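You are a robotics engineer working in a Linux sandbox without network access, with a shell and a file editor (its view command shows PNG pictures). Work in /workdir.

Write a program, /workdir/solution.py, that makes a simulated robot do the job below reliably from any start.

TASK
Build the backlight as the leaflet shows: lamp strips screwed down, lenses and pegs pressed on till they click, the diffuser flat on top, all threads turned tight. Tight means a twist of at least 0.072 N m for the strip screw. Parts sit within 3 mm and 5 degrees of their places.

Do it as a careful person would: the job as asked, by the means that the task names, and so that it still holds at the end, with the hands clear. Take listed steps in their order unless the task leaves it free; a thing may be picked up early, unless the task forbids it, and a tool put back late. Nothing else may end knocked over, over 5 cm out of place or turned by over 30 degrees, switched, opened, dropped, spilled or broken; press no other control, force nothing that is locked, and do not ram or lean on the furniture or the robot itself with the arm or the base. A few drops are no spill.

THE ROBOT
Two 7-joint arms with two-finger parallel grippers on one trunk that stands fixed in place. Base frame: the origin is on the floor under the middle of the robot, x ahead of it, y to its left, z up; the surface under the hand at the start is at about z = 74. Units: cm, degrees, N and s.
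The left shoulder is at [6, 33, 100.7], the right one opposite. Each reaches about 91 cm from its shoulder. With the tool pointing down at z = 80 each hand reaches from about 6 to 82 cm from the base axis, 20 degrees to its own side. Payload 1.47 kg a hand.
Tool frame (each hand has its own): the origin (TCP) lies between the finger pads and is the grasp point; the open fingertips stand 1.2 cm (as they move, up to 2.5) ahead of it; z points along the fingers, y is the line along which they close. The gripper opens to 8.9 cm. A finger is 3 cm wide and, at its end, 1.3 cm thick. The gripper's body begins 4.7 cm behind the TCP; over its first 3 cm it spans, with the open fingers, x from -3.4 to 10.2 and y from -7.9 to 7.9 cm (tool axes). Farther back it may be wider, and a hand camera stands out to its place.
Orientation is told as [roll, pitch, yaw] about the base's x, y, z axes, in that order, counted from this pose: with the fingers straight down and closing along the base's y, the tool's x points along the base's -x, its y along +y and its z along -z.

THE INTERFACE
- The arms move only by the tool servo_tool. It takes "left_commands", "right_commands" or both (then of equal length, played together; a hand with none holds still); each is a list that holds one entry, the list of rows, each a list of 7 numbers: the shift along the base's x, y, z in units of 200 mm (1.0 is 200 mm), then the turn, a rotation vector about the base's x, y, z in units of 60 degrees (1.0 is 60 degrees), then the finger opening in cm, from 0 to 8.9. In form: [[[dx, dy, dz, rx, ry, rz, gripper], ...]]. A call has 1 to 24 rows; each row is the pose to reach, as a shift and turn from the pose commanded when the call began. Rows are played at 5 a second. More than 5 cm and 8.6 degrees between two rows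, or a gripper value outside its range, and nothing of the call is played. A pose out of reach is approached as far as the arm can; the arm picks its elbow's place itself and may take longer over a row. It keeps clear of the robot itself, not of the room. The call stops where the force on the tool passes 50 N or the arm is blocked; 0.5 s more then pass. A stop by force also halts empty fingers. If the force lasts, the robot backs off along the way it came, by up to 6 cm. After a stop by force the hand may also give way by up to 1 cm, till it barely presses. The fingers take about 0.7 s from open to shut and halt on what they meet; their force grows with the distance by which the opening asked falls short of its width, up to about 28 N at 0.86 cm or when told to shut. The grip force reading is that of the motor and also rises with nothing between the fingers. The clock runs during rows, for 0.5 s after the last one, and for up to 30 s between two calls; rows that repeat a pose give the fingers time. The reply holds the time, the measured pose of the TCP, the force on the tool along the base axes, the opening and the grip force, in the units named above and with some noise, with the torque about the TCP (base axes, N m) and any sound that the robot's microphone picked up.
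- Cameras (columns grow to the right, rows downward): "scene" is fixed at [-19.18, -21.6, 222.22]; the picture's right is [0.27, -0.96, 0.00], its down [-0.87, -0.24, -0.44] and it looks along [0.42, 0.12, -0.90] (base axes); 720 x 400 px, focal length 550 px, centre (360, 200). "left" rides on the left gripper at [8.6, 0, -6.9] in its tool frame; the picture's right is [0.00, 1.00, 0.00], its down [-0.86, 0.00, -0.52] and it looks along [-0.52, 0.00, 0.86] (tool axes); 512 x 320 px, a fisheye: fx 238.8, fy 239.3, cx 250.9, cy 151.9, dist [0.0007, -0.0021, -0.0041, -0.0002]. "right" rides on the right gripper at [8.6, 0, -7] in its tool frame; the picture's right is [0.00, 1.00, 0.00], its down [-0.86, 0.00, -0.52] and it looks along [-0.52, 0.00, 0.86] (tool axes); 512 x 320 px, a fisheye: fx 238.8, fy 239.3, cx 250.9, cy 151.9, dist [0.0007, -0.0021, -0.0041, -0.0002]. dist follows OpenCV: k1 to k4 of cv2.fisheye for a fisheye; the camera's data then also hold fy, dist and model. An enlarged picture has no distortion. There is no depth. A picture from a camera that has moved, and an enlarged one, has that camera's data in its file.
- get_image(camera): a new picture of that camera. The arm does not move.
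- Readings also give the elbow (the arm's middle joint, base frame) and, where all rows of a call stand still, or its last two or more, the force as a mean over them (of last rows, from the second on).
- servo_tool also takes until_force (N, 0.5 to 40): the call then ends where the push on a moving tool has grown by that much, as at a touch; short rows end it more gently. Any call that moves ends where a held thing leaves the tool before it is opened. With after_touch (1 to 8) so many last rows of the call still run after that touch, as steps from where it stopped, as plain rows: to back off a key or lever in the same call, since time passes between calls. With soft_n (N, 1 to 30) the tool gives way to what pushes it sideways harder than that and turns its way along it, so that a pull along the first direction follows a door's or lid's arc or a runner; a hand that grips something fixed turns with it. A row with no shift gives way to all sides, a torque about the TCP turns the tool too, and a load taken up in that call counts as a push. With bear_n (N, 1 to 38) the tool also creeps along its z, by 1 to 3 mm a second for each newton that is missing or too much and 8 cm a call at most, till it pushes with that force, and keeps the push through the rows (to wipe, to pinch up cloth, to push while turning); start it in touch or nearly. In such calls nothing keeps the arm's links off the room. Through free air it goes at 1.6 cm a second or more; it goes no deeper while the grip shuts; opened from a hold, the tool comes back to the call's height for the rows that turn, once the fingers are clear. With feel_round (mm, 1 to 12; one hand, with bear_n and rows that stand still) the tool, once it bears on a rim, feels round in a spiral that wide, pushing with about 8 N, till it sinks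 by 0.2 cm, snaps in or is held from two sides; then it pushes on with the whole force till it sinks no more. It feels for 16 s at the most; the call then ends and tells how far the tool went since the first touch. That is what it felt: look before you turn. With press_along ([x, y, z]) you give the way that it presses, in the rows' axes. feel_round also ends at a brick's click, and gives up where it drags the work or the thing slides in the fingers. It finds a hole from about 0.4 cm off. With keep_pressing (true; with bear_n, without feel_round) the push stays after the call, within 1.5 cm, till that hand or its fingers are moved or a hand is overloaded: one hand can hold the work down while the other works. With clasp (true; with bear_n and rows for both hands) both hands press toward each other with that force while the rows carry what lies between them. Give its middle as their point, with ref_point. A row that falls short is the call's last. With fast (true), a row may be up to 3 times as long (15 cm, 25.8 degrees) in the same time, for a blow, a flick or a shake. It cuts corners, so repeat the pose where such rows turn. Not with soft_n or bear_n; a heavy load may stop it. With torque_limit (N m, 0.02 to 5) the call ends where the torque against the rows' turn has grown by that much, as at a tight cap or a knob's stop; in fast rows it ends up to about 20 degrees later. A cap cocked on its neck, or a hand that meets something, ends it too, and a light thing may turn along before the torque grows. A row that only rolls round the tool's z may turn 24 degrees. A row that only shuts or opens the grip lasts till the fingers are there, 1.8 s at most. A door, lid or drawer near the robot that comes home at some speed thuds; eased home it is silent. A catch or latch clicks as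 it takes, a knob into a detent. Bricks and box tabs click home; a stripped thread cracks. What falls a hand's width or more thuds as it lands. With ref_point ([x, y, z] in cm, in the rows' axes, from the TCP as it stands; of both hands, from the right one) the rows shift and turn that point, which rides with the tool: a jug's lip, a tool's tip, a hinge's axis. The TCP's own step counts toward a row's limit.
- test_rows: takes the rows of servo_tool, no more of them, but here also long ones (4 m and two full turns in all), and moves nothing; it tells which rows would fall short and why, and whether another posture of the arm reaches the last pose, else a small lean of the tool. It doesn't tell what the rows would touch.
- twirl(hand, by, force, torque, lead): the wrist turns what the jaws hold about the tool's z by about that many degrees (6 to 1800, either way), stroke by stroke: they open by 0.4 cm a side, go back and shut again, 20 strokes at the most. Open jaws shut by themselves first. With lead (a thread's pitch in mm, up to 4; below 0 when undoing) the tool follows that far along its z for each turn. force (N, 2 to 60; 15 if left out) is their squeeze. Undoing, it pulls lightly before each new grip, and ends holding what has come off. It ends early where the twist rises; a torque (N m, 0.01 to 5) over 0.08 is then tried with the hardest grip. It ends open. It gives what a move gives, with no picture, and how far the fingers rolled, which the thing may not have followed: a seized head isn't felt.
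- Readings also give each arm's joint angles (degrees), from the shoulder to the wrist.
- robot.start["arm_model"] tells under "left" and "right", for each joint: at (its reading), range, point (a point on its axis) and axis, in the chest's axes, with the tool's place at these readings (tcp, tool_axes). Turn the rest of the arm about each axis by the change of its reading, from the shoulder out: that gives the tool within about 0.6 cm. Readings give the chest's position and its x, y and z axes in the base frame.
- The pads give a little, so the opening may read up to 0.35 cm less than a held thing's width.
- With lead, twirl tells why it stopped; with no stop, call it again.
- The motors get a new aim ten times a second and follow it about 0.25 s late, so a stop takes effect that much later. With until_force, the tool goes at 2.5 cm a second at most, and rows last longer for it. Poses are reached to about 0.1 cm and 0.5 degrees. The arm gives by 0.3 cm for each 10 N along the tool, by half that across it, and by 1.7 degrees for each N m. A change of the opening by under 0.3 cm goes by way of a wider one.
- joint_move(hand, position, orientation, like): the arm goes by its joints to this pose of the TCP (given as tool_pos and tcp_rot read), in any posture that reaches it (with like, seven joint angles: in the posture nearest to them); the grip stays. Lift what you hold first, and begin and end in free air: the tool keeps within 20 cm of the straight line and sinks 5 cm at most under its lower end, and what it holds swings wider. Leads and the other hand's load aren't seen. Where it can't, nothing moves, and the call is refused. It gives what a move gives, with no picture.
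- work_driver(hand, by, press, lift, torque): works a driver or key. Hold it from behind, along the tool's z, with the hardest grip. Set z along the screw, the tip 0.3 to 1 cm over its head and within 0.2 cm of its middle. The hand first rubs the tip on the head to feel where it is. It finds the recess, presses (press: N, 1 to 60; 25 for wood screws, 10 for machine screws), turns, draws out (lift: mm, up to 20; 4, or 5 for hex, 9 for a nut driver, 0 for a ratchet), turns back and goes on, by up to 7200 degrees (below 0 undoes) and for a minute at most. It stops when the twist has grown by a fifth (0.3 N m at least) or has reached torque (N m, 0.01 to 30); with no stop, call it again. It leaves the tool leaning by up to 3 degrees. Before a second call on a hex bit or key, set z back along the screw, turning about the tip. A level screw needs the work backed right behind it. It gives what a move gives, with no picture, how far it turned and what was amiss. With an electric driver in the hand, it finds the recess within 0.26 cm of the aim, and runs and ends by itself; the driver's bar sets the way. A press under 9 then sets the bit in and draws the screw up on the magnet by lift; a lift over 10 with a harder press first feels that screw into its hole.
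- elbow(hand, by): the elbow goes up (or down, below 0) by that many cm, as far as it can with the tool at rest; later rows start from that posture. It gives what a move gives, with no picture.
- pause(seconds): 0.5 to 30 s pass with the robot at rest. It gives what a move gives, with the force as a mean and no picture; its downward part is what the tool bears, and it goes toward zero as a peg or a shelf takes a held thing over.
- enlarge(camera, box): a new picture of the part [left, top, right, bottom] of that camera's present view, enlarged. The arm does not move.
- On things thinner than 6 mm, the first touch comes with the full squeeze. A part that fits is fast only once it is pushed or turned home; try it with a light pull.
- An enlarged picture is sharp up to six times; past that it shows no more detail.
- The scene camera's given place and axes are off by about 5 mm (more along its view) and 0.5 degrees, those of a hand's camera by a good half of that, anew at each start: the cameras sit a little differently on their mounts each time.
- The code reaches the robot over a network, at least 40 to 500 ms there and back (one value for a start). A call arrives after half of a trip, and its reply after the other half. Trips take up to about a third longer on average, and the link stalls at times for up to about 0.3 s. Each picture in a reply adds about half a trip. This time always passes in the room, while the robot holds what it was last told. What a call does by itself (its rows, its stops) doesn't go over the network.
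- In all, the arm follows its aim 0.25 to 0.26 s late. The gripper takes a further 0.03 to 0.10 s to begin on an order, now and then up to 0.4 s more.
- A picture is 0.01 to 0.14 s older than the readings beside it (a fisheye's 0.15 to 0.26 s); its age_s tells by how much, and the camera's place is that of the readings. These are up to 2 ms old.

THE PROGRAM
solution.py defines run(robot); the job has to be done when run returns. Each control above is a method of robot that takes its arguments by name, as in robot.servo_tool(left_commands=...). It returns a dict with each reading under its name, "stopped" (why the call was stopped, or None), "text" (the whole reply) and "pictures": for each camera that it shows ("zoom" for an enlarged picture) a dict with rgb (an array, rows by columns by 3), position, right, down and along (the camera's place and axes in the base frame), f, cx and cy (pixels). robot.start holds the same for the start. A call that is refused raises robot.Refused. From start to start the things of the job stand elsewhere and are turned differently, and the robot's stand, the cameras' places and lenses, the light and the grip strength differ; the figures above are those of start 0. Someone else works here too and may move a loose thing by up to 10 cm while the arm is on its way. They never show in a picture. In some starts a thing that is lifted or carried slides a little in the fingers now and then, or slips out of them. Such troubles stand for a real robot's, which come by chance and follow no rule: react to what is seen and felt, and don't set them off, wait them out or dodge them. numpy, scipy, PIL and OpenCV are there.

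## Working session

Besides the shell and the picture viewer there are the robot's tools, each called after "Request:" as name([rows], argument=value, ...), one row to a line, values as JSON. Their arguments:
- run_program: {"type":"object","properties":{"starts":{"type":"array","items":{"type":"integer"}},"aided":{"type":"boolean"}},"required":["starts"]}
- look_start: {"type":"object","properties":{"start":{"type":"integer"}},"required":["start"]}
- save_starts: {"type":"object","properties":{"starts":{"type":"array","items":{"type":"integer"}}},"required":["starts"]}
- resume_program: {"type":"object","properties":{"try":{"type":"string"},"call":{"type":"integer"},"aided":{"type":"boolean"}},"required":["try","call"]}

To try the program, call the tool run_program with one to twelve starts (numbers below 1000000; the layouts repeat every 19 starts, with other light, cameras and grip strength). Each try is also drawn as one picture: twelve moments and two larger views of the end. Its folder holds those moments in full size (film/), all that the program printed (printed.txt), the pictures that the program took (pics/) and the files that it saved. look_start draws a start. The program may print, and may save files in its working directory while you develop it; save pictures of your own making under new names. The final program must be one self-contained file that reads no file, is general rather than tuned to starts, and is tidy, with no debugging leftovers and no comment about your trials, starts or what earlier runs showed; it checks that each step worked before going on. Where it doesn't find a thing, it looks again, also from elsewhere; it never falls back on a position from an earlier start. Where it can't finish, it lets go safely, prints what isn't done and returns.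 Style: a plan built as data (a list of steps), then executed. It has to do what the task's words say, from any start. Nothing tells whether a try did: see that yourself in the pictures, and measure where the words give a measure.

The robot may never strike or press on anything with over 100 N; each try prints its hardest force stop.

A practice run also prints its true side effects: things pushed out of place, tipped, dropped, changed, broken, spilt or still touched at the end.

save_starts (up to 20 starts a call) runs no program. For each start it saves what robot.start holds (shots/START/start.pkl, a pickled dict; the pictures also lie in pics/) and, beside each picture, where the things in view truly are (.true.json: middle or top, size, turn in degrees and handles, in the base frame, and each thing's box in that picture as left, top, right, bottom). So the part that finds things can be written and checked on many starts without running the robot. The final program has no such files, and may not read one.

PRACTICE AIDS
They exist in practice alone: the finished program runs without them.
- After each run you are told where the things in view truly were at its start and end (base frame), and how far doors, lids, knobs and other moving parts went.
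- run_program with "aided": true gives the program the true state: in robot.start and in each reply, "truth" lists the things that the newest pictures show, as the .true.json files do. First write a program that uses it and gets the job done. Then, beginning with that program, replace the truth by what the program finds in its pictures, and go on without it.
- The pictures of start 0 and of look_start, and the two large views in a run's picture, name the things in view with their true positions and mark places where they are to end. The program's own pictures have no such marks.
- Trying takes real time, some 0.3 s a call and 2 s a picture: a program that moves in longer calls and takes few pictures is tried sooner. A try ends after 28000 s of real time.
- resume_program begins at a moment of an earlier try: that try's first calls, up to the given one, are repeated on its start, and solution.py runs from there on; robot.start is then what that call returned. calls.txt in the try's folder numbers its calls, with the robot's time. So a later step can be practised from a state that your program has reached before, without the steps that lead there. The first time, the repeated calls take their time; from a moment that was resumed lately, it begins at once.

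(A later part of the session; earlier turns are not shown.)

```bash
cd /workdir; cat src/final/c_arm.py src/final/d_job.py
```

```text
# ---------------------------------------------------------------- an arm

OPEN = 8.9
FINGER_HALF_WIDTH = 1.6
FLIP = np.diag([1.0, -1.0, -1.0])


def tip_length(opening):
    """How far the fingertips stand ahead of the TCP."""
    return 5.5 * np.sqrt(1 - ((opening - 1.8) / 11) ** 2) - 3.0


@cache
def hand_points(width, play):
    """Points on the hand, in the tool's frame, as its fingers shut on a thing of this width."""
    across = np.linspace(*span(FINGER_HALF_WIDTH), 22)
    outline = [(x, up) for x in across for up in (0, 1)]
    outline += [(x, up) for x in span(FINGER_HALF_WIDTH) for up in np.r_[0.15:1.8:0.15, 2:7:0.5]]
    fingers = [(x, side * y / 2, tip_length(2) - up) for x, up in outline for side in (-1, 1)
               for y in np.linspace(width, width + play + (1.5 if up < 1 else 2.6), 4)]
    body = [(x, y, -4.3) for x in (-3.6, 0, 3.6) for y in np.linspace(-8.8, 8.8, 13)]
    camera = [(11.2, y, z) for y in (-3, 0, 3) for z in (-4.5, -9)]
    wrist = [5 * heading(angle) - Z * z for angle in range(0, 360, 30) for z in (10, 15, 20)]
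    return np.array(fingers + body + camera + wrist)


def downward(at, yaw):
    """The tool pointing down, with its camera on the side toward `yaw`."""
    return Frame(at, turn(Z * yaw) @ FLIP)


class Arm:
    """Moves one arm. A pose is x, y, z, roll, pitch and a yaw that counts the wrist's windings."""

    WRIST_RANGE = 155  # either way, with the tool pointing down

    def __init__(self, robot, side):
        self.robot, self.side, self.sign = robot, side, 1 if side == "left" else -1
        self.shoulder = np.array([6.0, 33.0 * self.sign, 100.7])
        self.fix = np.zeros(6)  # the correction of its camera's mounting
        self.grip = OPEN
        self.load = self.held = None  # the shape in the fingers, and its frame in the tool's
        self.lean = 0  # the tool's lean at which that thing can be set down
        self.clicked = False
        self.read(robot.start)
        self.eye = View(robot.get_image(camera=side)["pictures"][side])
        self.eye.camera = self.tool.inverse() @ self.eye.camera

    def read(self, reply):
        self.reply = reply  #D
        names = "tool_pos", "tcp_rot", "joint angles", "opening", "contact_force"
        at, angles, joints, self.opening, self.force = (reply[f"{self.side}_{n}"] for n in names)
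        turned = Rotation.from_euler("xyz", angles, degrees=True).as_matrix()
        self.tool = Frame(at, turned @ np.diag([-1.0, 1.0, -1.0]))
        self.pose = self.pose_of(self.tool, self.sign * joints[6])
        self.clicked |= "heard: snap" in reply["text"]

    def outward(self, point):
        return bearing(point - self.shoulder)

    def pose_of(self, tool, winding=None):
        """The wrist is wound least with the tool down, but far round with the hand lying flat."""
        roll, pitch, yaw = Rotation.from_matrix(tool.axes @ FLIP).as_euler("xyz", degrees=True)
        if winding is None:
            winding = 170 * self.sign * (abs(roll) > 30)
        return np.r_[tool.at, roll, pitch, wrap(yaw, self.outward(tool.at) + winding)]

    def margin(self, *points):
        """By how much the worst of these points lies within the reach of the upright tool."""
        distance = apart(points, self.shoulder)
        return min(distance.min() - 23, 71 - distance.max())

    def within(self, point, nearest, farthest):
        """The point, moved into this range of distances from the shoulder."""
        distance = apart(point, self.shoulder)
        return point + heading(self.outward(point)) * (np.clip(distance, nearest, farthest) - distance)

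    def can_face(self, tool):
        return abs(wrap(tool.yaw - self.outward(tool.at))) < self.WRIST_RANGE

    def rows(self, poses, grips=None):
        turns = Rotation.from_euler("xyz", np.array(poses)[:, 3:], degrees=True)
        turns = turns * Rotation.from_euler("xyz", self.pose[3:], degrees=True).inv()
        shifts = np.array(poses)[:, :3] - self.pose[:3]
        grips = grips or [self.grip] * len(poses)
        rows = np.c_[shifts / 20, turns.as_rotvec(degrees=True) / 60, grips]
        return {f"{self.side}_commands": [rows.tolist()]}

    def servo(self, poses, grips=None, **options):
        """Plays one call; tells whether it ended at the force or the torque that was asked."""
        try:
            reply = self.robot.servo_tool(**self.rows(poses, grips), **options)
        except self.robot.Refused as refusal:
            raise Mishap(f"the {self.side} arm's move was refused: {refusal}")
        self.read(reply)
        self.say(options) if options or reply["stopped"] or "heard" in reply["text"] else None  #D
        dropped = "left the tool" in reply["text"]
        if self.load and (dropped or self.opening < self.grip + 0.1):
            self.load = None
            raise Mishap(f"the {self.side} hand lost what it held")
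        if dropped:  # the robot tells late of a loss that is known already
            return self.servo(poses, grips, **options)
        check(not reply["stopped"] or "asked" in reply["stopped"], reply["stopped"])
        return bool(reply["stopped"])

    def follow(self, stops, step=4.5, swing=8.0, rest=1, **options):
        """Goes through these poses; tells whether it ended early, as `options` ask."""
        while True:
            poses = [self.pose]
            for stop in stops:
                change = stop - poses[-1]
                count = max(0.5, np.linalg.norm(change[:3]) / step, abs(change[3:]).sum() / swing)
                poses += list(np.linspace(poses[-1], stop, int(np.ceil(count)) + 1)[1:])
            poses = poses[1:] + poses[-1:] * rest
            batch, stops = (poses, []) if len(poses) <= 24 else (poses[:20], poses[20:len(poses) - rest])
            if self.servo(batch, **options):
                return True
            miss = batch[-1] - self.pose
            check(np.linalg.norm(miss[:3]) < 2 and abs(wrap(miss[3:])).max() < 20,
                  f"the {self.side} arm fell short")
            if not stops:
                return False

    def move(self, *tools, **options):
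        return self.follow([self.pose_of(tool) for tool in tools], **options)

    def shift(self, vector, **options):
        return self.follow([self.pose + np.r_[vector, 0, 0, 0]], **options)

    def route(self, tool, height):
        """Up to `height` at least, across with little lean and wide of the shoulder, and down."""
        end = self.pose_of(tool)
        start, over = self.pose.copy(), end.copy()
        top = max(start[2], end[2], height)
        start[2], over[2] = np.clip([start[2] + 6, end[2] + 6], height, top)
        first, last = (np.r_[self.within(p[:3], 25, 70), p[3], np.clip(p[4], -20, 1), p[5]]
                       for p in (start, over))
        nearest = min(32, apart([first, last], self.shoulder).mean())
        middle = (first + last) / 2
        middle[:3] = self.within(np.r_[middle[:2], top], nearest, 70)
        stops = [start, first, middle, last, over, end]
        return [a for a, b in zip(stops, stops[1:]) if (a != b).any()] + [end]

    def travel(self, tool, height, grip=None):
        self.grip = self.grip if grip is None else grip
        self.follow(self.route(tool, height), rest=2)

    def carry(self, tool, height):
        self.follow(self.route(tool, height), step=3, rest=2)

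    def reaches(self, *tools):
        """Asks the robot whether the arm can go to the first pose and on through the others."""
        stops = [self.pose, *self.route(tools[0], 0), *map(self.pose_of, tools[1:])]
        poses = [pose for a, b in zip(stops, stops[1:]) for pose in np.linspace(a, b, 4)[1:]]
        reply = self.robot.test_rows(**self.rows(poses))
        return "would fall short" not in reply["text"]

    def settle(self, tool, within=0.05):
        """Creeps onto the pose, since the joints stick a little."""
        for _ in range(6):
            miss = self.pose_of(tool) - self.pose
            if np.linalg.norm(miss * [1, 1, 0.5, 0.05, 0.05, 0.1]) < within:
                break
            self.follow([self.pose + 0.6 * miss], rest=0)
        log("   settled", _, self.pose_of(tool) - self.pose)  #D
        check(np.linalg.norm(tool.at - self.tool.at) < 0.25, f"the {self.side} arm is held up")

    def set_grip(self, opening):
        self.grip = opening
        self.servo([self.pose] * 3)

    def grasp(self, shape, frame, width):
        """Shuts on the thing at `frame`, which the fingers then centre."""
        self.held = self.tool.inverse() @ frame
        self.held.at[1] *= abs(self.held.at[1]) > 0.3
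        self.set_grip(max(0, width - 1.0))
        log("   grasp", self.opening, width, self.held.at)  #D
        if abs(self.opening - width) > min(0.2, width / 2):
            self.release(width + 1.0)
            raise Mishap("the fingers did not shut on the thing as they should")
        self.load = shape

    def lift(self):
        if self.shift(Z * 3, step=1.0, until_force=4.5):
            self.release(self.opening + 1.0)
            raise Stuck("it does not come loose")

    def feels_twist(self, torque):
        """Turns what lies between the fingers a little further; tells whether it resists so hard."""
        reply = self.robot.twirl(hand=self.side, by=60, force=60, torque=torque, lead=0.05)
        self.read(reply)
        log("   twirl", torque, [l for l in reply["text"].split("\n") if not l.startswith(("left", "right", "chest", "time"))])  #D
        return "torque asked" in reply["text"]

    def release(self, opening):
        self.load = None
        self.set_grip(opening)

    def zoom(self, point, size):
        """An enlarged picture of about `size` cm round the point."""
        point = self.tool.local(point)
        middle, half = self.eye.project(point), max(16, size * self.eye.scale(point) / 2)
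        limits = np.tile(self.eye.rgb.shape[1::-1], 2)
        box = np.rint(np.r_[middle - half, middle + half].clip(0, limits)).astype(int)
        check((box[2:] - box[:2]).min() > 10, "the place to look at is out of sight")
        reply = self.robot.enlarge(camera=self.side, box=box.tolist())
        return View(reply["pictures"]["zoom"], self.fix)

    def peer(self, point, distance):
        """Brings the camera straight over the point, with the wrist at a comfortable place."""
        def effort(yaw):
            wrist = point - 11 * heading(yaw)
            return (max(0, abs(apart(wrist, self.shoulder) - 47) - 9) + max(0, 30 - wrist[0])
                    + abs(yaw - self.pose[5]) / 60)

        yaw = min(self.outward(point) + np.arange(-120, 121, 15), key=effort)
        axes = turn(Z * yaw) @ turn(Y * -19) @ FLIP
        tool = Frame(point + Z * distance - axes @ self.eye.camera.at, axes)
        self.travel(tool, 0, None if self.load else OPEN)

    def park(self):
        spot = self.shoulder + [24, 22 * self.sign, 0]
        self.travel(downward(spot, self.outward(spot)), 0)


# ---------------------------------------------------------------- the workplace

SURE = 0.68  # a likeness above this is seldom a mistake


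@dataclass
class Sighting:
    shape: object
    frame: Frame
    likeness: float
    blocked: list = field(default_factory=list)  # where the fingertips were kept from going


def sight(view, shape, frame, size, least, postures=UPRIGHT):
    """The shape's frame in the square round where it is expected, or None."""
    grain = 1.6 / view.scale(frame.at)
    found = search(view, shape, [axes @ frame.axes for axes in postures], frame.at, size, grain, 0.2)
    fits = [refine([view], shape, guess, turns=[Z] * (len(postures) > 1), blurs=(2.0, 1.2))
            for _, guess in found[:3]]
    best = max(fits, key=lambda fit: view.match(shape, fit), default=None)
    note("sight", [view], shape, best, frame) if size != 2.4 else None  #D
    return best if best and view.match(shape, best) > least else None


def with_slope(views, shape, frame):
    """The frame of a long thing, with its height and slope refined if that fits clearly better."""
    fits = [frame] + [refine(views, shape, frame, (X, Y, Z), [frame.axes[:, 1], Z], blurs)
                      for blurs in ((2.0, 1.2), (4.0, 2.0, 1.2))]
    return max(fits, key=lambda fit: views[-1].match(shape, fit) + 0.05 * (fit is frame))


def fit_part(views, part, frame):
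    """Refines a part's frame, either way round; leaning or upside down only if that fits better."""
    first, last = (unit(view.camera.at - frame.at) for view in (views[0], views[-1]))
    shifts = (X, Y, Z) if first @ last < 0.92 else (X, Y)
    fits = []
    for guess in frame, frame @ Frame(axes=INVERTED[0]):
        if is_standing(guess):
            plumb = Frame(guess.at, (UPRIGHT if is_upright(guess) else INVERTED)[0])
            fits.append(refine(views, part, plumb, shifts))
        if is_upright(guess):
            fits.append(refine(views, part, guess, shifts, (X, Y), (6.0, 3.0, 1.5)))
        if not is_standing(guess):
            turns = [Z, unit(np.cross(Z, guess.axes[:, 2]))][:len(views)]
            fits.append(refine(views, part, guess, shifts, turns))
    log("      fits", [(round(fit.tilt), round(np.mean([view.match(part, fit) for view in views]), 2).item()) for fit in fits]) if len(views) > 1 else None  #D
    return max(fits, key=lambda fit: np.mean([view.match(part, fit) for view in views]) - doubt(fit))


def doubt(frame):
    """By how much a part must fit better in this posture than upright."""
    return np.interp(frame.tilt, [0, 1, 7, 40, 140, 180], [0, 1, 0.08, 0.05, 0.05, 0.11])


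def identify(view, part, ground):
    """The frame of such a part near this point of the ground, however it lies, or None."""
    fits = []
    for postures in UPRIGHT, LEANING, LYING:
        middle = ground + Z * part.depth(Frame(axes=postures[0]))
        fits += [fit_part([view], part, guess)
                 for _, guess in search(view, part, postures, middle, 3, 0.035, 0.3)[:1]]
    best = max(fits, key=lambda fit: part.likeness(view, fit) - doubt(fit), default=None)
    note("identify", [view], part, best)  #D
    return best if best and part.likeness(view, best) > 0.55 else None


def crossing(views, points):
    """Where the lines of sight through these points meet; if nearly parallel, at the first point."""
    across = [np.eye(3) - np.outer(ray, ray)
              for ray in (unit(point - view.camera.at) for view, point in zip(views, points))]
    across[0] += 0.015 * np.eye(3)
    return np.linalg.solve(sum(across), sum(a @ point for a, point in zip(across, points)))


class Bench:
    """Knows where things are, and finds them."""

    def __init__(self, robot):
        self.robot = robot
        self.left, self.right = self.arms = Arm(robot, "left"), Arm(robot, "right")
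        self.active = None
        self.table = 74.0
        self.pan = self.mat = None
        self.trouble = None  # where the last mishap happened
        self.wanted = {STRIP: len(LANES), SCREW: len(LANES), LENS: len(LANES) * len(LEDS),
                       PEG: len(PEG_HOLES)}
        self.fitted = []  # shapes, with their places in the pan
        self.sightings, self.mistaken, self.surveys = [], [], 0

    @property
    def clear_height(self):
        """The height of the TCP at which the fingers and their load pass over everything."""
        return self.table + 8.0

    def use(self, arm):
        """Sends the other arm aside, if that one was at work; with a load it stays over the table."""
        other = self.other(arm)
        if self.active is not arm and other.load:
            aside = np.r_[self.pan(X * -31 * other.sign)[:2], self.clear_height]
            other.carry(Frame(aside, other.tool.axes), self.clear_height)
        elif self.active is not arm:
            other.park()
        self.active = arm
        return arm

    def arm_for(self, *points):
        """The arm that reaches these points best; the one at work, if it does so easily."""
        return max(self.arms, key=lambda arm: min(arm.margin(*points), 5) + (arm is self.active))

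    def look_down(self, point, distance):
        """Brings the camera of an empty hand straight over the point; gives that arm."""
        arm = self.arm_for(point)
        arm = self.use(self.other(arm) if arm.load else arm)
        arm.peer(point, distance)
        return arm

    def other(self, arm):
        return self.left if arm is self.right else self.right

    def locate(self, shape, postures, first, height):
        """The frame of a large thing that lies at about this height over the table.

        After a mishap it is looked for in the pan and where that was; then from over `first`, and
        then all over the table.
        """
        lookouts = sorted(([x, y] for x in (36, 52) for y in range(-60, 61, 20)),
                          key=lambda spot: apart(spot, first))
        dropped = self.trouble is not None and shape in (STRIP, DIFFUSER)
        for spot in ([self.pan.at, self.trouble] if dropped else []) + [first, *lookouts]:
            spot = np.r_[spot[:2], self.table]
            view = self.look_down(spot, 37).zoom(spot, 48)
            fits = [refine([view], shape, frame, turns=[Z], blurs=(2.0, 1.2)) for _, frame in
                    search(view, shape, postures, spot + Z * height, 30, 0.2, 0.25)[:6]]
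            fits = [fit for fit in fits if not self.is_fitted(shape, fit.at)]
            best = max(fits, key=lambda fit: view.match(shape, fit), default=None)
            if best and shape in (STRIP, DIFFUSER):
                best = with_slope([view], shape, best)
            note("locate", [view], shape, best)  #D
            if best and view.match(shape, best) > 0.55:
                return best
        raise Mishap("it was not found")

    def marks(self):
        """The round things that show in the pan: fitted parts, and the holes that are still open."""
        parts = [(*(place + Z * shape.half_body), shape.radius)
                 for shape, place in self.fitted if shape is not STRIP]
        holes = [(*hole, 0.25) for hole in PAN_HOLES if all(apart(hole, part) > 1 for part in parts)]
        marks = Drawing(circles=parts + holes)
        marks.name = "PAN_MARKS"  #D
        return marks

    def find_pan(self):
        """Finds the pan's rim in a wide view, then the marks on its floor in a close one."""
        pan = self.locate(PAN, spun(-135, -44, 2), self.pan.at if self.pan else (42, -14), PAN_FLOOR)
        view = self.active.zoom(pan.at, 28)
        self.pan = sight(view, self.marks(), pan, 4, 0.4, spun(-1, 1.1, 0.5)) or pan
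        return view

    def find_mat(self):
        """Without it, what is in the fingers' way there has to be found by touch."""
        with suppress(Mishap):
            self.mat = self.locate(MAT, spun(-20, 21, 2), self.pan([-32, 2, 0]), 0)

    def feel_floor(self):
        """Takes the heights from a touch on the pan's floor."""
        arm = self.use(self.arm_for(self.pan.at))
        arm.travel(downward(self.pan.at + Z * 4.5, arm.outward(self.pan.at)), self.clear_height, 0)
        check(arm.shift(Z * -4, step=0.2, until_force=3), "the pan's floor was not felt")
        floor = arm.tool.at[2] - tip_length(arm.opening)
        log("floor", floor)  #D
        arm.shift(Z * 5)
        self.table, self.pan.at[2] = floor - PAN_FLOOR, floor

    def calibrate(self, arm):
        """Corrects the mounting of the arm's camera by the pan's holes, seen from several sides."""
        self.use(arm)
        seen = []
        for along, height, side in (-4, 18, 0), (-1, 9, 0), (-6, 9, 100), (-11, 9, 0), (-6, 9, -100):
            middle = self.pan([along, 0, 0])
            arm.travel(downward(middle + Z * height, arm.outward(middle) + side), 0, OPEN)
            view = arm.zoom(middle, 17)
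            for hole in PAN_HOLES:
                if view.shows(self.pan(hole), margin=30):
                    found = sight(view, HOLE, Frame(self.pan(hole)), 2.4, 0.6)
                    seen += [(view, hole, view.project(found.at))] if found else []
        check(len(seen) >= 12, f"the {arm.side} camera saw too few of the pan's holes")

        def pan_of(x):
            return self.pan.moved([x[6], x[7], 0], Z * x[8])

        def misfits(x):
            errors = [(View(view.picture, x[:6]).project(pan_of(x)(hole)) - pixel)
                      / view.scale(self.pan(hole)) / 0.02 for view, hole, pixel in seen]
            return np.r_[np.ravel(errors), x[:6] / 0.4]

        fit = least_squares(misfits, least_squares(misfits, np.zeros(9)).x, loss="cauchy")
        log("calibrated", arm.side, len(seen), fit.x, np.sort(abs(fit.fun))[[len(fit.fun) // 2, -5, -1]] * 0.02)  #D
        check(np.median(abs(fit.fun)) < 2, f"the {arm.side} camera's pictures disagree")
        arm.fix, self.pan = fit.x[:6], pan_of(fit.x)

    def surfaces(self):
        spans = [span(half) for half in PAN_HALF]
        pan = [Block(self.pan, *spans, 0), *walls(self.pan, *spans, PAN_WALL, PAN_RIM)]
        return pan + (mat_surfaces(self.mat) if self.mat else [])

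    def ground(self, point):
        """How high a thing stands there."""
        tops = [block.top.at[2] for block in self.surfaces() if block.is_under(point)]
        return max(tops, default=self.table)

    def obstacles(self, point, foot):
        """What stands round the thing at this point and rises above its foot."""
        blocks = self.surfaces() + walls(self.pan, *map(span, PAN_HALF), 0.5, PAN_GUIDES)
        blocks += [s.shape.block(s.frame) for s in self.sightings
                   if s.likeness > SURE and apart(s.frame.at, point) > 0.8]
        for shape, place in self.fitted:
            frame = self.pan @ Frame(place)
            blocks.append(Block(frame, *STRIP_SPANS, 0) if shape is STRIP else shape.block(frame))
        blocks += mat_clutter(self.mat, point) if self.mat else []
        return [block for block in blocks if block.top.at[2] > foot + 0.15
                and block.gap(point) < 4 + 6 * (block.top.at[2] - foot)]

    def is_fitted(self, shape, point):
        return any(other is shape and apart(point, self.pan(place)) < (3 if shape is STRIP else 0.8)
                   for other, place in self.fitted)

    def is_known(self, shape, point):
        return self.is_fitted(shape, point) or any(
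            s.shape is shape and apart(s.frame.at, point) < 1.3 for s in self.sightings + self.mistaken)

    def distrust(self, point):
        """Bolts beside the table and the holder's holes look like screws."""
        if not self.mat:
            return 0
        on_table = Block(self.mat, *TABLE_SPANS, 0).is_under(point)
        return 0.2 * (apart(self.mat(HOLDER_HOLES), point).min() < 0.6) if on_table else 1

    def scan(self, spot, postures):
        """Looks for loose parts round a spot of the table, in four enlarged pictures."""
        spot = np.r_[spot[:2], self.table]
        arm = self.look_down(spot, 32)
        for tile in [spot + [x, y, 0] for x in (-6.7, 6.7) for y in (-6.7, 6.7)]:
            view = arm.zoom(tile, 18)
            for part in filter(self.wanted.get, (SCREW, LENS, PEG)):
                middle = tile + Z * (0.3 + part.foot)
                hits = search(view, part, postures, middle, 15, part.radius / 11, 0.45)
                for _, frame in sorted(hits, key=lambda hit: -part.likeness(view, hit[1]))[:8]:
                    if not self.is_known(part, frame.at) and part.likeness(view, frame) > 0.3:
                        self.note_sighting(view, part, frame)

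    def note_sighting(self, view, part, frame):
        middle = view.cast(view.project(frame.at), self.ground(frame.at) + part.depth(frame))
        turns = [] if is_standing(frame) else [Z]
        frame = refine([view], part, Frame(middle, frame.axes), turns=turns, blurs=[1.5])
        likeness = part.likeness(view, frame) - doubt(frame) - self.distrust(frame.at)
        note("scan", [view], part, frame) if likeness > 0.5 else None  #D
        if likeness > 0.5:
            self.sightings.append(Sighting(part, frame, likeness))

    def survey(self):
        """Scans the table till all parts are seen; the next time from other places, and harder."""
        shift = [(0, 0), (-4, 8), (3, -8)][self.surveys % 3]
        postures = ANY_POSTURE if self.surveys else UPRIGHT
        self.surveys += 1
        self.sightings, self.mistaken = [], []
        for x, beside in (33, 16), (33, 40), (59, 40), (59, 16), (59, -8), (33, -8), (33, -32), (59, -32):
            self.scan(np.add([x, self.pan.at[1] + beside], shift), postures)
            sure = [s.shape for s in self.sightings if s.likeness > SURE]
            if all(sure.count(part) >= self.wanted[part] for part in (SCREW, LENS, PEG)):
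                break
        report(self)  #D

    def next_sighting(self, shape):
        """Of the likeliest sightings: one in the pan, where it is in the way, or the leftmost."""
        def likeliest():
            ranked = sorted((s for s in self.sightings if s.shape is shape), key=lambda s: -s.likeness)
            return [s for s in ranked[:self.wanted[shape]] if s.likeness > ranked[0].likeness - 0.3]

        if not likeliest():
            self.survey()
        check(likeliest(), "no loose one was found")
        return max(likeliest(), key=lambda s: (self.in_pan(s.frame.at), s.frame.at[1]))

    def in_pan(self, point):
        return bool((abs(self.pan.local(point)[:2]) < PAN_HALF).all())

    def forget(self, sighting):
        self.sightings = [s for s in self.sightings if s.shape is not sighting.shape
                          or apart(s.frame.at, sighting.frame.at) > 1.3]

    def give_up(self, sighting):
        """It is not looked for there again, till the next survey."""
        self.forget(sighting)
        self.mistaken.append(sighting)
```

```bash
cd /workdir; cat src/final/e_take.py
```

```text
# ---------------------------------------------------------------- taking a small part

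HOVER = 3.5  # how far the hand stands back to look at what it will take or where that goes
PLAY = 0.8  # by how much the fingers open wider than the thing between them
BAY = (-8.5, 0, 0)  # a free piece of the pan's floor that both hands reach
TUMBLE_LEAN = -70
STEM_WIDTH = 0.5
STEM_GAP = 0.45  # fingers come down round a stem this far from the body, then slide up to it


@dataclass
class Grasp:
    purpose: str  # "fit", "move", "tumble" or "hand over"
    tool: Frame
    width: float
    play: float
    lean: float
    cost: float

    def resemblance(self, blocked):
        """Grows with how near the fingertips come to where they were blocked."""
        tips = fingertips(self.tool, self.width)[:, None]
        misses = np.array([apart(tips, other).min(axis=1).mean() for other in blocked])
        return np.sum(0.5 * (self.lean == 0) + 3 * np.exp(-3 * misses))


def leaning(yaw, lean):
    """The axes of a tool whose back leans toward its camera, which is on the side toward `yaw`."""
    return turn(Z * yaw) @ turn(Y * lean) @ FLIP


def pinching(frame, yaw, lean, offset, bite):
    """The tool with the frame's origin `offset` from the pads' middle and `bite` behind their ends."""
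    up = frame.axes[:, 2]
    side = unit(np.cross(up, heading(yaw)))
    axes = np.c_[np.cross(side, up), side, up] @ leaning(0, lean)
    return Frame(frame.at, axes) @ Frame([-offset, 0, bite - tip_length(2)])


def back(tool, distance):
    return tool @ Frame(Z * -distance)


def fingertips(tool, width):
    """The four corners of the pads' ends, round a thing of this width."""
    return tool([[x, y, tip_length(2)] for x in span(FINGER_HALF_WIDTH) for y in span(width / 2)])


def crowding(tool, width, play, obstacles):
    """Grows as the hand comes near the obstacles, or into them."""
    points = tool(hand_points(width, play))
    gap = min((block.gap(points).min() for block in obstacles), default=1)
    return np.interp(gap, [-3, -0.3, 0, 0.1, 0.25, 0.6], [30, 10, 3.5, 1.4, 0.3, 0])


def grasps_of(part, frame):
    """The ways to take the part as it lies.

    Upright, it can be fitted at once unless the hand has to lean to get at it. A lying peg or screw
    is taken by its stem and handed over; whatever else is not upright is tumbled. Any part may also
    just be moved to the bay.
    """
    top, level, width = bearing(frame.axes[:, 2]), Frame(frame.at), 2 * part.radius
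    floor, grasps = frame.at[2] - part.depth(frame), []

    def add(purpose, cost, frame, yaws, holds, width):
        for yaw, (lean, offset, bite, drawback) in product(yaws, holds):
            tool = pinching(frame, yaw, lean, offset, bite)
            scrape = max(0, floor + 0.1 - fingertips(tool, width)[:, 2].min())
            total = cost + drawback + 0.3 * abs(offset) - lean / 100 + 3 * scrape
            grasps.extend(Grasp(purpose, tool.moved(Z * scrape), width, play, lean, total + narrow)
                          for play, narrow in ((PLAY, 0), (PLAY / 2, 0.4)))

    bite = part.bite if is_standing(frame) else 0.32
    straight = [(0, offset, bite, 0) for offset in np.linspace(-1.2, 1.2, 9)]
    by_corner = [(lean, bite + inset - FINGER_HALF_WIDTH, bite + deeper, 0.6 - 3 * min(inset, deeper))
                 for lean in (-30, -38, -46) for inset, deeper in product((0, 0.1, 0.2), repeat=2)]
    yaws = range(0, 360, 10) if is_standing(frame) else (top, top + 180)
    if is_upright(frame):
        add("fit", 0, frame, yaws, straight, width)
        add("move", 0.4, frame, yaws, by_corner, width)
        return grasps
    add("move", 1.5, level, yaws, straight + by_corner, width)
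    if not is_standing(frame):
        middle = Frame(frame(Z * (part.h[0] + part.h[-1]) / 2))
        add("move", 2.5, middle, (top + 90, top - 90), straight + by_corner, np.ptp(part.h))
    if part is LENS or is_standing(frame):
        add("tumble", -0.5, level, yaws if is_standing(frame) else [top], [(0, -1.2, 0.35, 0)], width)
    else:
        offset = -(FINGER_HALF_WIDTH + STEM_GAP + part.half_body)
        add("hand over", -0.5, level, [top + 180], [(0, offset, 0.32, 0)], STEM_WIDTH)
    return grasps


class Picker(Bench):
    """Gets small parts into a hand, upright, wherever and however they lie."""

    def examine(self, arm, sighting):
        """Looks at the part from straight above and notes how it lies; no view if it is gone."""
        part, at = sighting.shape, sighting.frame.at
        self.use(arm).peer(at, 24)
        view = arm.zoom(at, 9)
        found = identify(view, part, np.r_[at[:2], self.ground(at)])
        if found and not self.is_fitted(part, found.at):
            sighting.frame = found
            return view
        self.give_up(sighting)
        if sighting.likeness > SURE:
            self.scan(at, ANY_POSTURE)
        return None

    def effort(self, arm, grasp, goal):
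        """What speaks against this arm for the grasp."""
        stretch = max(0, -arm.margin(back(grasp.tool, 20).at)) / 2
        swing = abs(wrap(grasp.tool.yaw, arm.outward(grasp.tool.at)) - arm.pose[5]) / 900
        detour = grasp.purpose == "fit" and not self.serves(arm, goal)
        return stretch + swing + 0.9 * detour + 0.5 * (arm is not self.active)

    def serves(self, arm, goal):
        return arm.margin(goal) > 0 or arm.margin(goal) > self.other(arm).margin(goal)

    def choose_grasp(self, sighting, goal):
        """The cheapest arm and grasp within reach; crowding is reckoned only as far as needed."""
        part, frame = sighting.shape, sighting.frame
        obstacles = self.obstacles(frame.at, frame.at[2] - part.depth(frame))
        arms = {"hand over": [self.left], "tumble": [self.right]}
        ways = [(arm, grasp) for grasp in grasps_of(part, frame)
                for arm in arms.get(grasp.purpose, self.arms)
                if arm.can_face(grasp.tool) and arm.margin(frame.at) > -12]
        queue = [(way[1].cost + self.effort(*way, goal), False, i) for i, way in enumerate(ways)]
        heapify(queue)
        refused = set()
        while queue:
            cost, complete, i = heappop(queue)
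            arm, grasp = ways[i]
            posture = arm, grasp.lean, round(grasp.tool.yaw)
            if not complete:
                cost += crowding(grasp.tool, grasp.width, grasp.play, obstacles)
                heappush(queue, (cost + grasp.resemblance(sighting.blocked), True, i))
            elif posture not in refused:
                if arm.reaches(back(grasp.tool, HOVER), grasp.tool):
                    grasp.crowd = crowding(grasp.tool, grasp.width, grasp.play, obstacles)  #D
                    log("   grasp", arm.side, grasp.purpose, "yaw", grasp.tool.yaw, "lean", grasp.lean, "at", grasp.tool.local(frame.at), "play", grasp.play, "cost", cost, "crowd", grasp.crowd, "refused", len(refused))  #D
                    return arm, grasp
                refused.add(posture)
        self.give_up(sighting)
        raise Mishap("the hand cannot get at it")

    def reach_in(self, arm, tool):
        """From hovering to the grasp; tells by how much something kept the fingers from it."""
        if not arm.move(back(tool, 1.5), step=1.0, until_force=4):
            arm.settle(back(tool, 1.5), within=0.07)
            if not arm.move(tool, step=0.3, until_force=3):
                arm.settle(tool, within=0.07)
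        return arm.tool.local(tool.at)[2]

    def pick(self, sighting, goal):
        """Takes the part up, by another grasp if the fingers meet something; gives that grasp."""
        part, at = sighting.shape, sighting.frame.at
        arm, view = self.arm_for(at, goal), None
        arm = arm if arm.margin(at) > 0 else self.arm_for(at)
        for _ in range(8):
            if view is None or arm is not self.active:
                view = self.examine(arm, sighting)
            if view is None:
                return None
            seen, (arm, grasp) = sighting.frame, self.choose_grasp(sighting, goal)
            if arm is not self.active:
                continue
            arm.travel(back(grasp.tool, HOVER), self.clear_height, grasp.width + grasp.play)
            views = [view, arm.zoom(seen.at, 6.5)]
            near = sight(views[1], part, seen, 3, 0.25)
            middle = crossing(views, [seen.at, near.at]) if near else None
            if near is None or apart(middle, seen.at) > 0.35:
                view = None
                continue
            frame = sighting.frame = fit_part(views, part, Frame(middle, seen.axes))
            note("hover", views, part, frame, seen)  #D
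            if frame.axes[:, 2] @ seen.axes[:, 2] < np.cos(np.radians(7)):
                continue
            tool = grasp.tool.moved(frame.at - seen.at)
            if self.reach_in(arm, tool) < 0.13:
                self.forget(sighting)
                if grasp.purpose == "hand over":
                    arm.set_grip(STEM_WIDTH + 0.4)
                    arm.settle(tool @ Frame(X * -STEM_GAP), within=0.07)
                arm.grasp(part, frame, grasp.width)
                arm.lean = TUMBLE_LEAN if grasp.purpose == "tumble" else grasp.lean
                arm.lift()
                return grasp
            log("   blocked", arm.tool.local(tool.at), fingertips(arm.tool, grasp.width)[:, 2].min())  #D
            sighting.blocked.append(fingertips(tool, grasp.width))
            arm.move(back(tool, HOVER), step=1.5)
        self.give_up(sighting)
        raise Mishap("the fingers could not get round it")

    def set_down(self, arm):
        """Puts the held part down in the bay; a lying one so that either hand can take it."""
        part, bay = arm.load, self.pan(BAY)

        def awkwardness(yaw):
            top = leaning(yaw, arm.lean) @ arm.held.axes[:, 2]
            if arm.lean == TUMBLE_LEAN:
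                return abs(wrap(yaw - self.pan.yaw - 180))
            return abs(wrap(bearing(top) - 70)) if abs(top[2]) < 0.7 else abs(yaw - arm.outward(bay))

        axes = leaning(min(arm.outward(bay) + np.arange(-135, 136, 5), key=awkwardness), arm.lean)
        arm.carry(Frame(bay + Z * 3.5 - axes @ arm.held.at, axes), self.clear_height)
        arm.shift(Z * -1.8, step=1.0, until_force=3) or arm.shift(Z * -2, step=0.12, until_force=2)
        self.sightings.append(Sighting(part, arm.tool @ arm.held, 1.0))
        arm.release(arm.opening + PLAY)
        arm.move(back(arm.tool, 4), step=1.5)

    def hand_over(self):
        """The left hand holds a part by its stem; the right one takes it by its body."""
        giver, taker, part = self.left, self.right, self.left.load
        axes = leaning(90, 45)
        giver.carry(Frame([40, 0, self.table + 13] - axes @ giver.held.at, axes), self.table + 13)
        frame = giver.tool @ giver.held
        tool = pinching(frame, -90, 0, 0, part.bite)
        self.active = None
        taker.travel(back(tool, 9), 0, 2 * part.radius + PLAY)
        taker.move(back(tool, HOVER), step=2)
        view = taker.zoom(frame.at, 6)
        near = sight(view, part, frame, 1.6, 0.25)
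        check(near, "it has slid in the fingers")
        shift = tool.axes[:, 1] * ((near.at - frame.at) @ tool.axes[:, 1])
        check(self.reach_in(taker, tool.moved(shift)) < 0.2, "the hands met")
        taker.grasp(part, frame.moved(shift), 2 * part.radius)
        taker.lean = 0
        giver.release(STEM_WIDTH + 1.5)
        giver.move(back(giver.tool, 8), step=2)
        return self.use(taker)

    def fetch(self, part, goal):
        """Gets one such part, upright, into a hand that reaches the goal; gives that arm.

        Gives None if a part is found to sit fast at the goal already.
        """
        for _ in range(12):
            sighting = self.next_sighting(part)
            try:
                grasp = self.pick(sighting, goal)
            except Stuck:
                check(apart(sighting.frame.at, goal) < 0.4, "it does not come loose")
                self.active.shift(Z * 4)
                return None
            if grasp and grasp.purpose == "hand over":
                return self.hand_over()
            if grasp and grasp.purpose == "fit" and self.serves(self.active, goal):
                return self.active
            if grasp:
                self.set_down(self.active)
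        raise Mishap("none could be taken upright")
```

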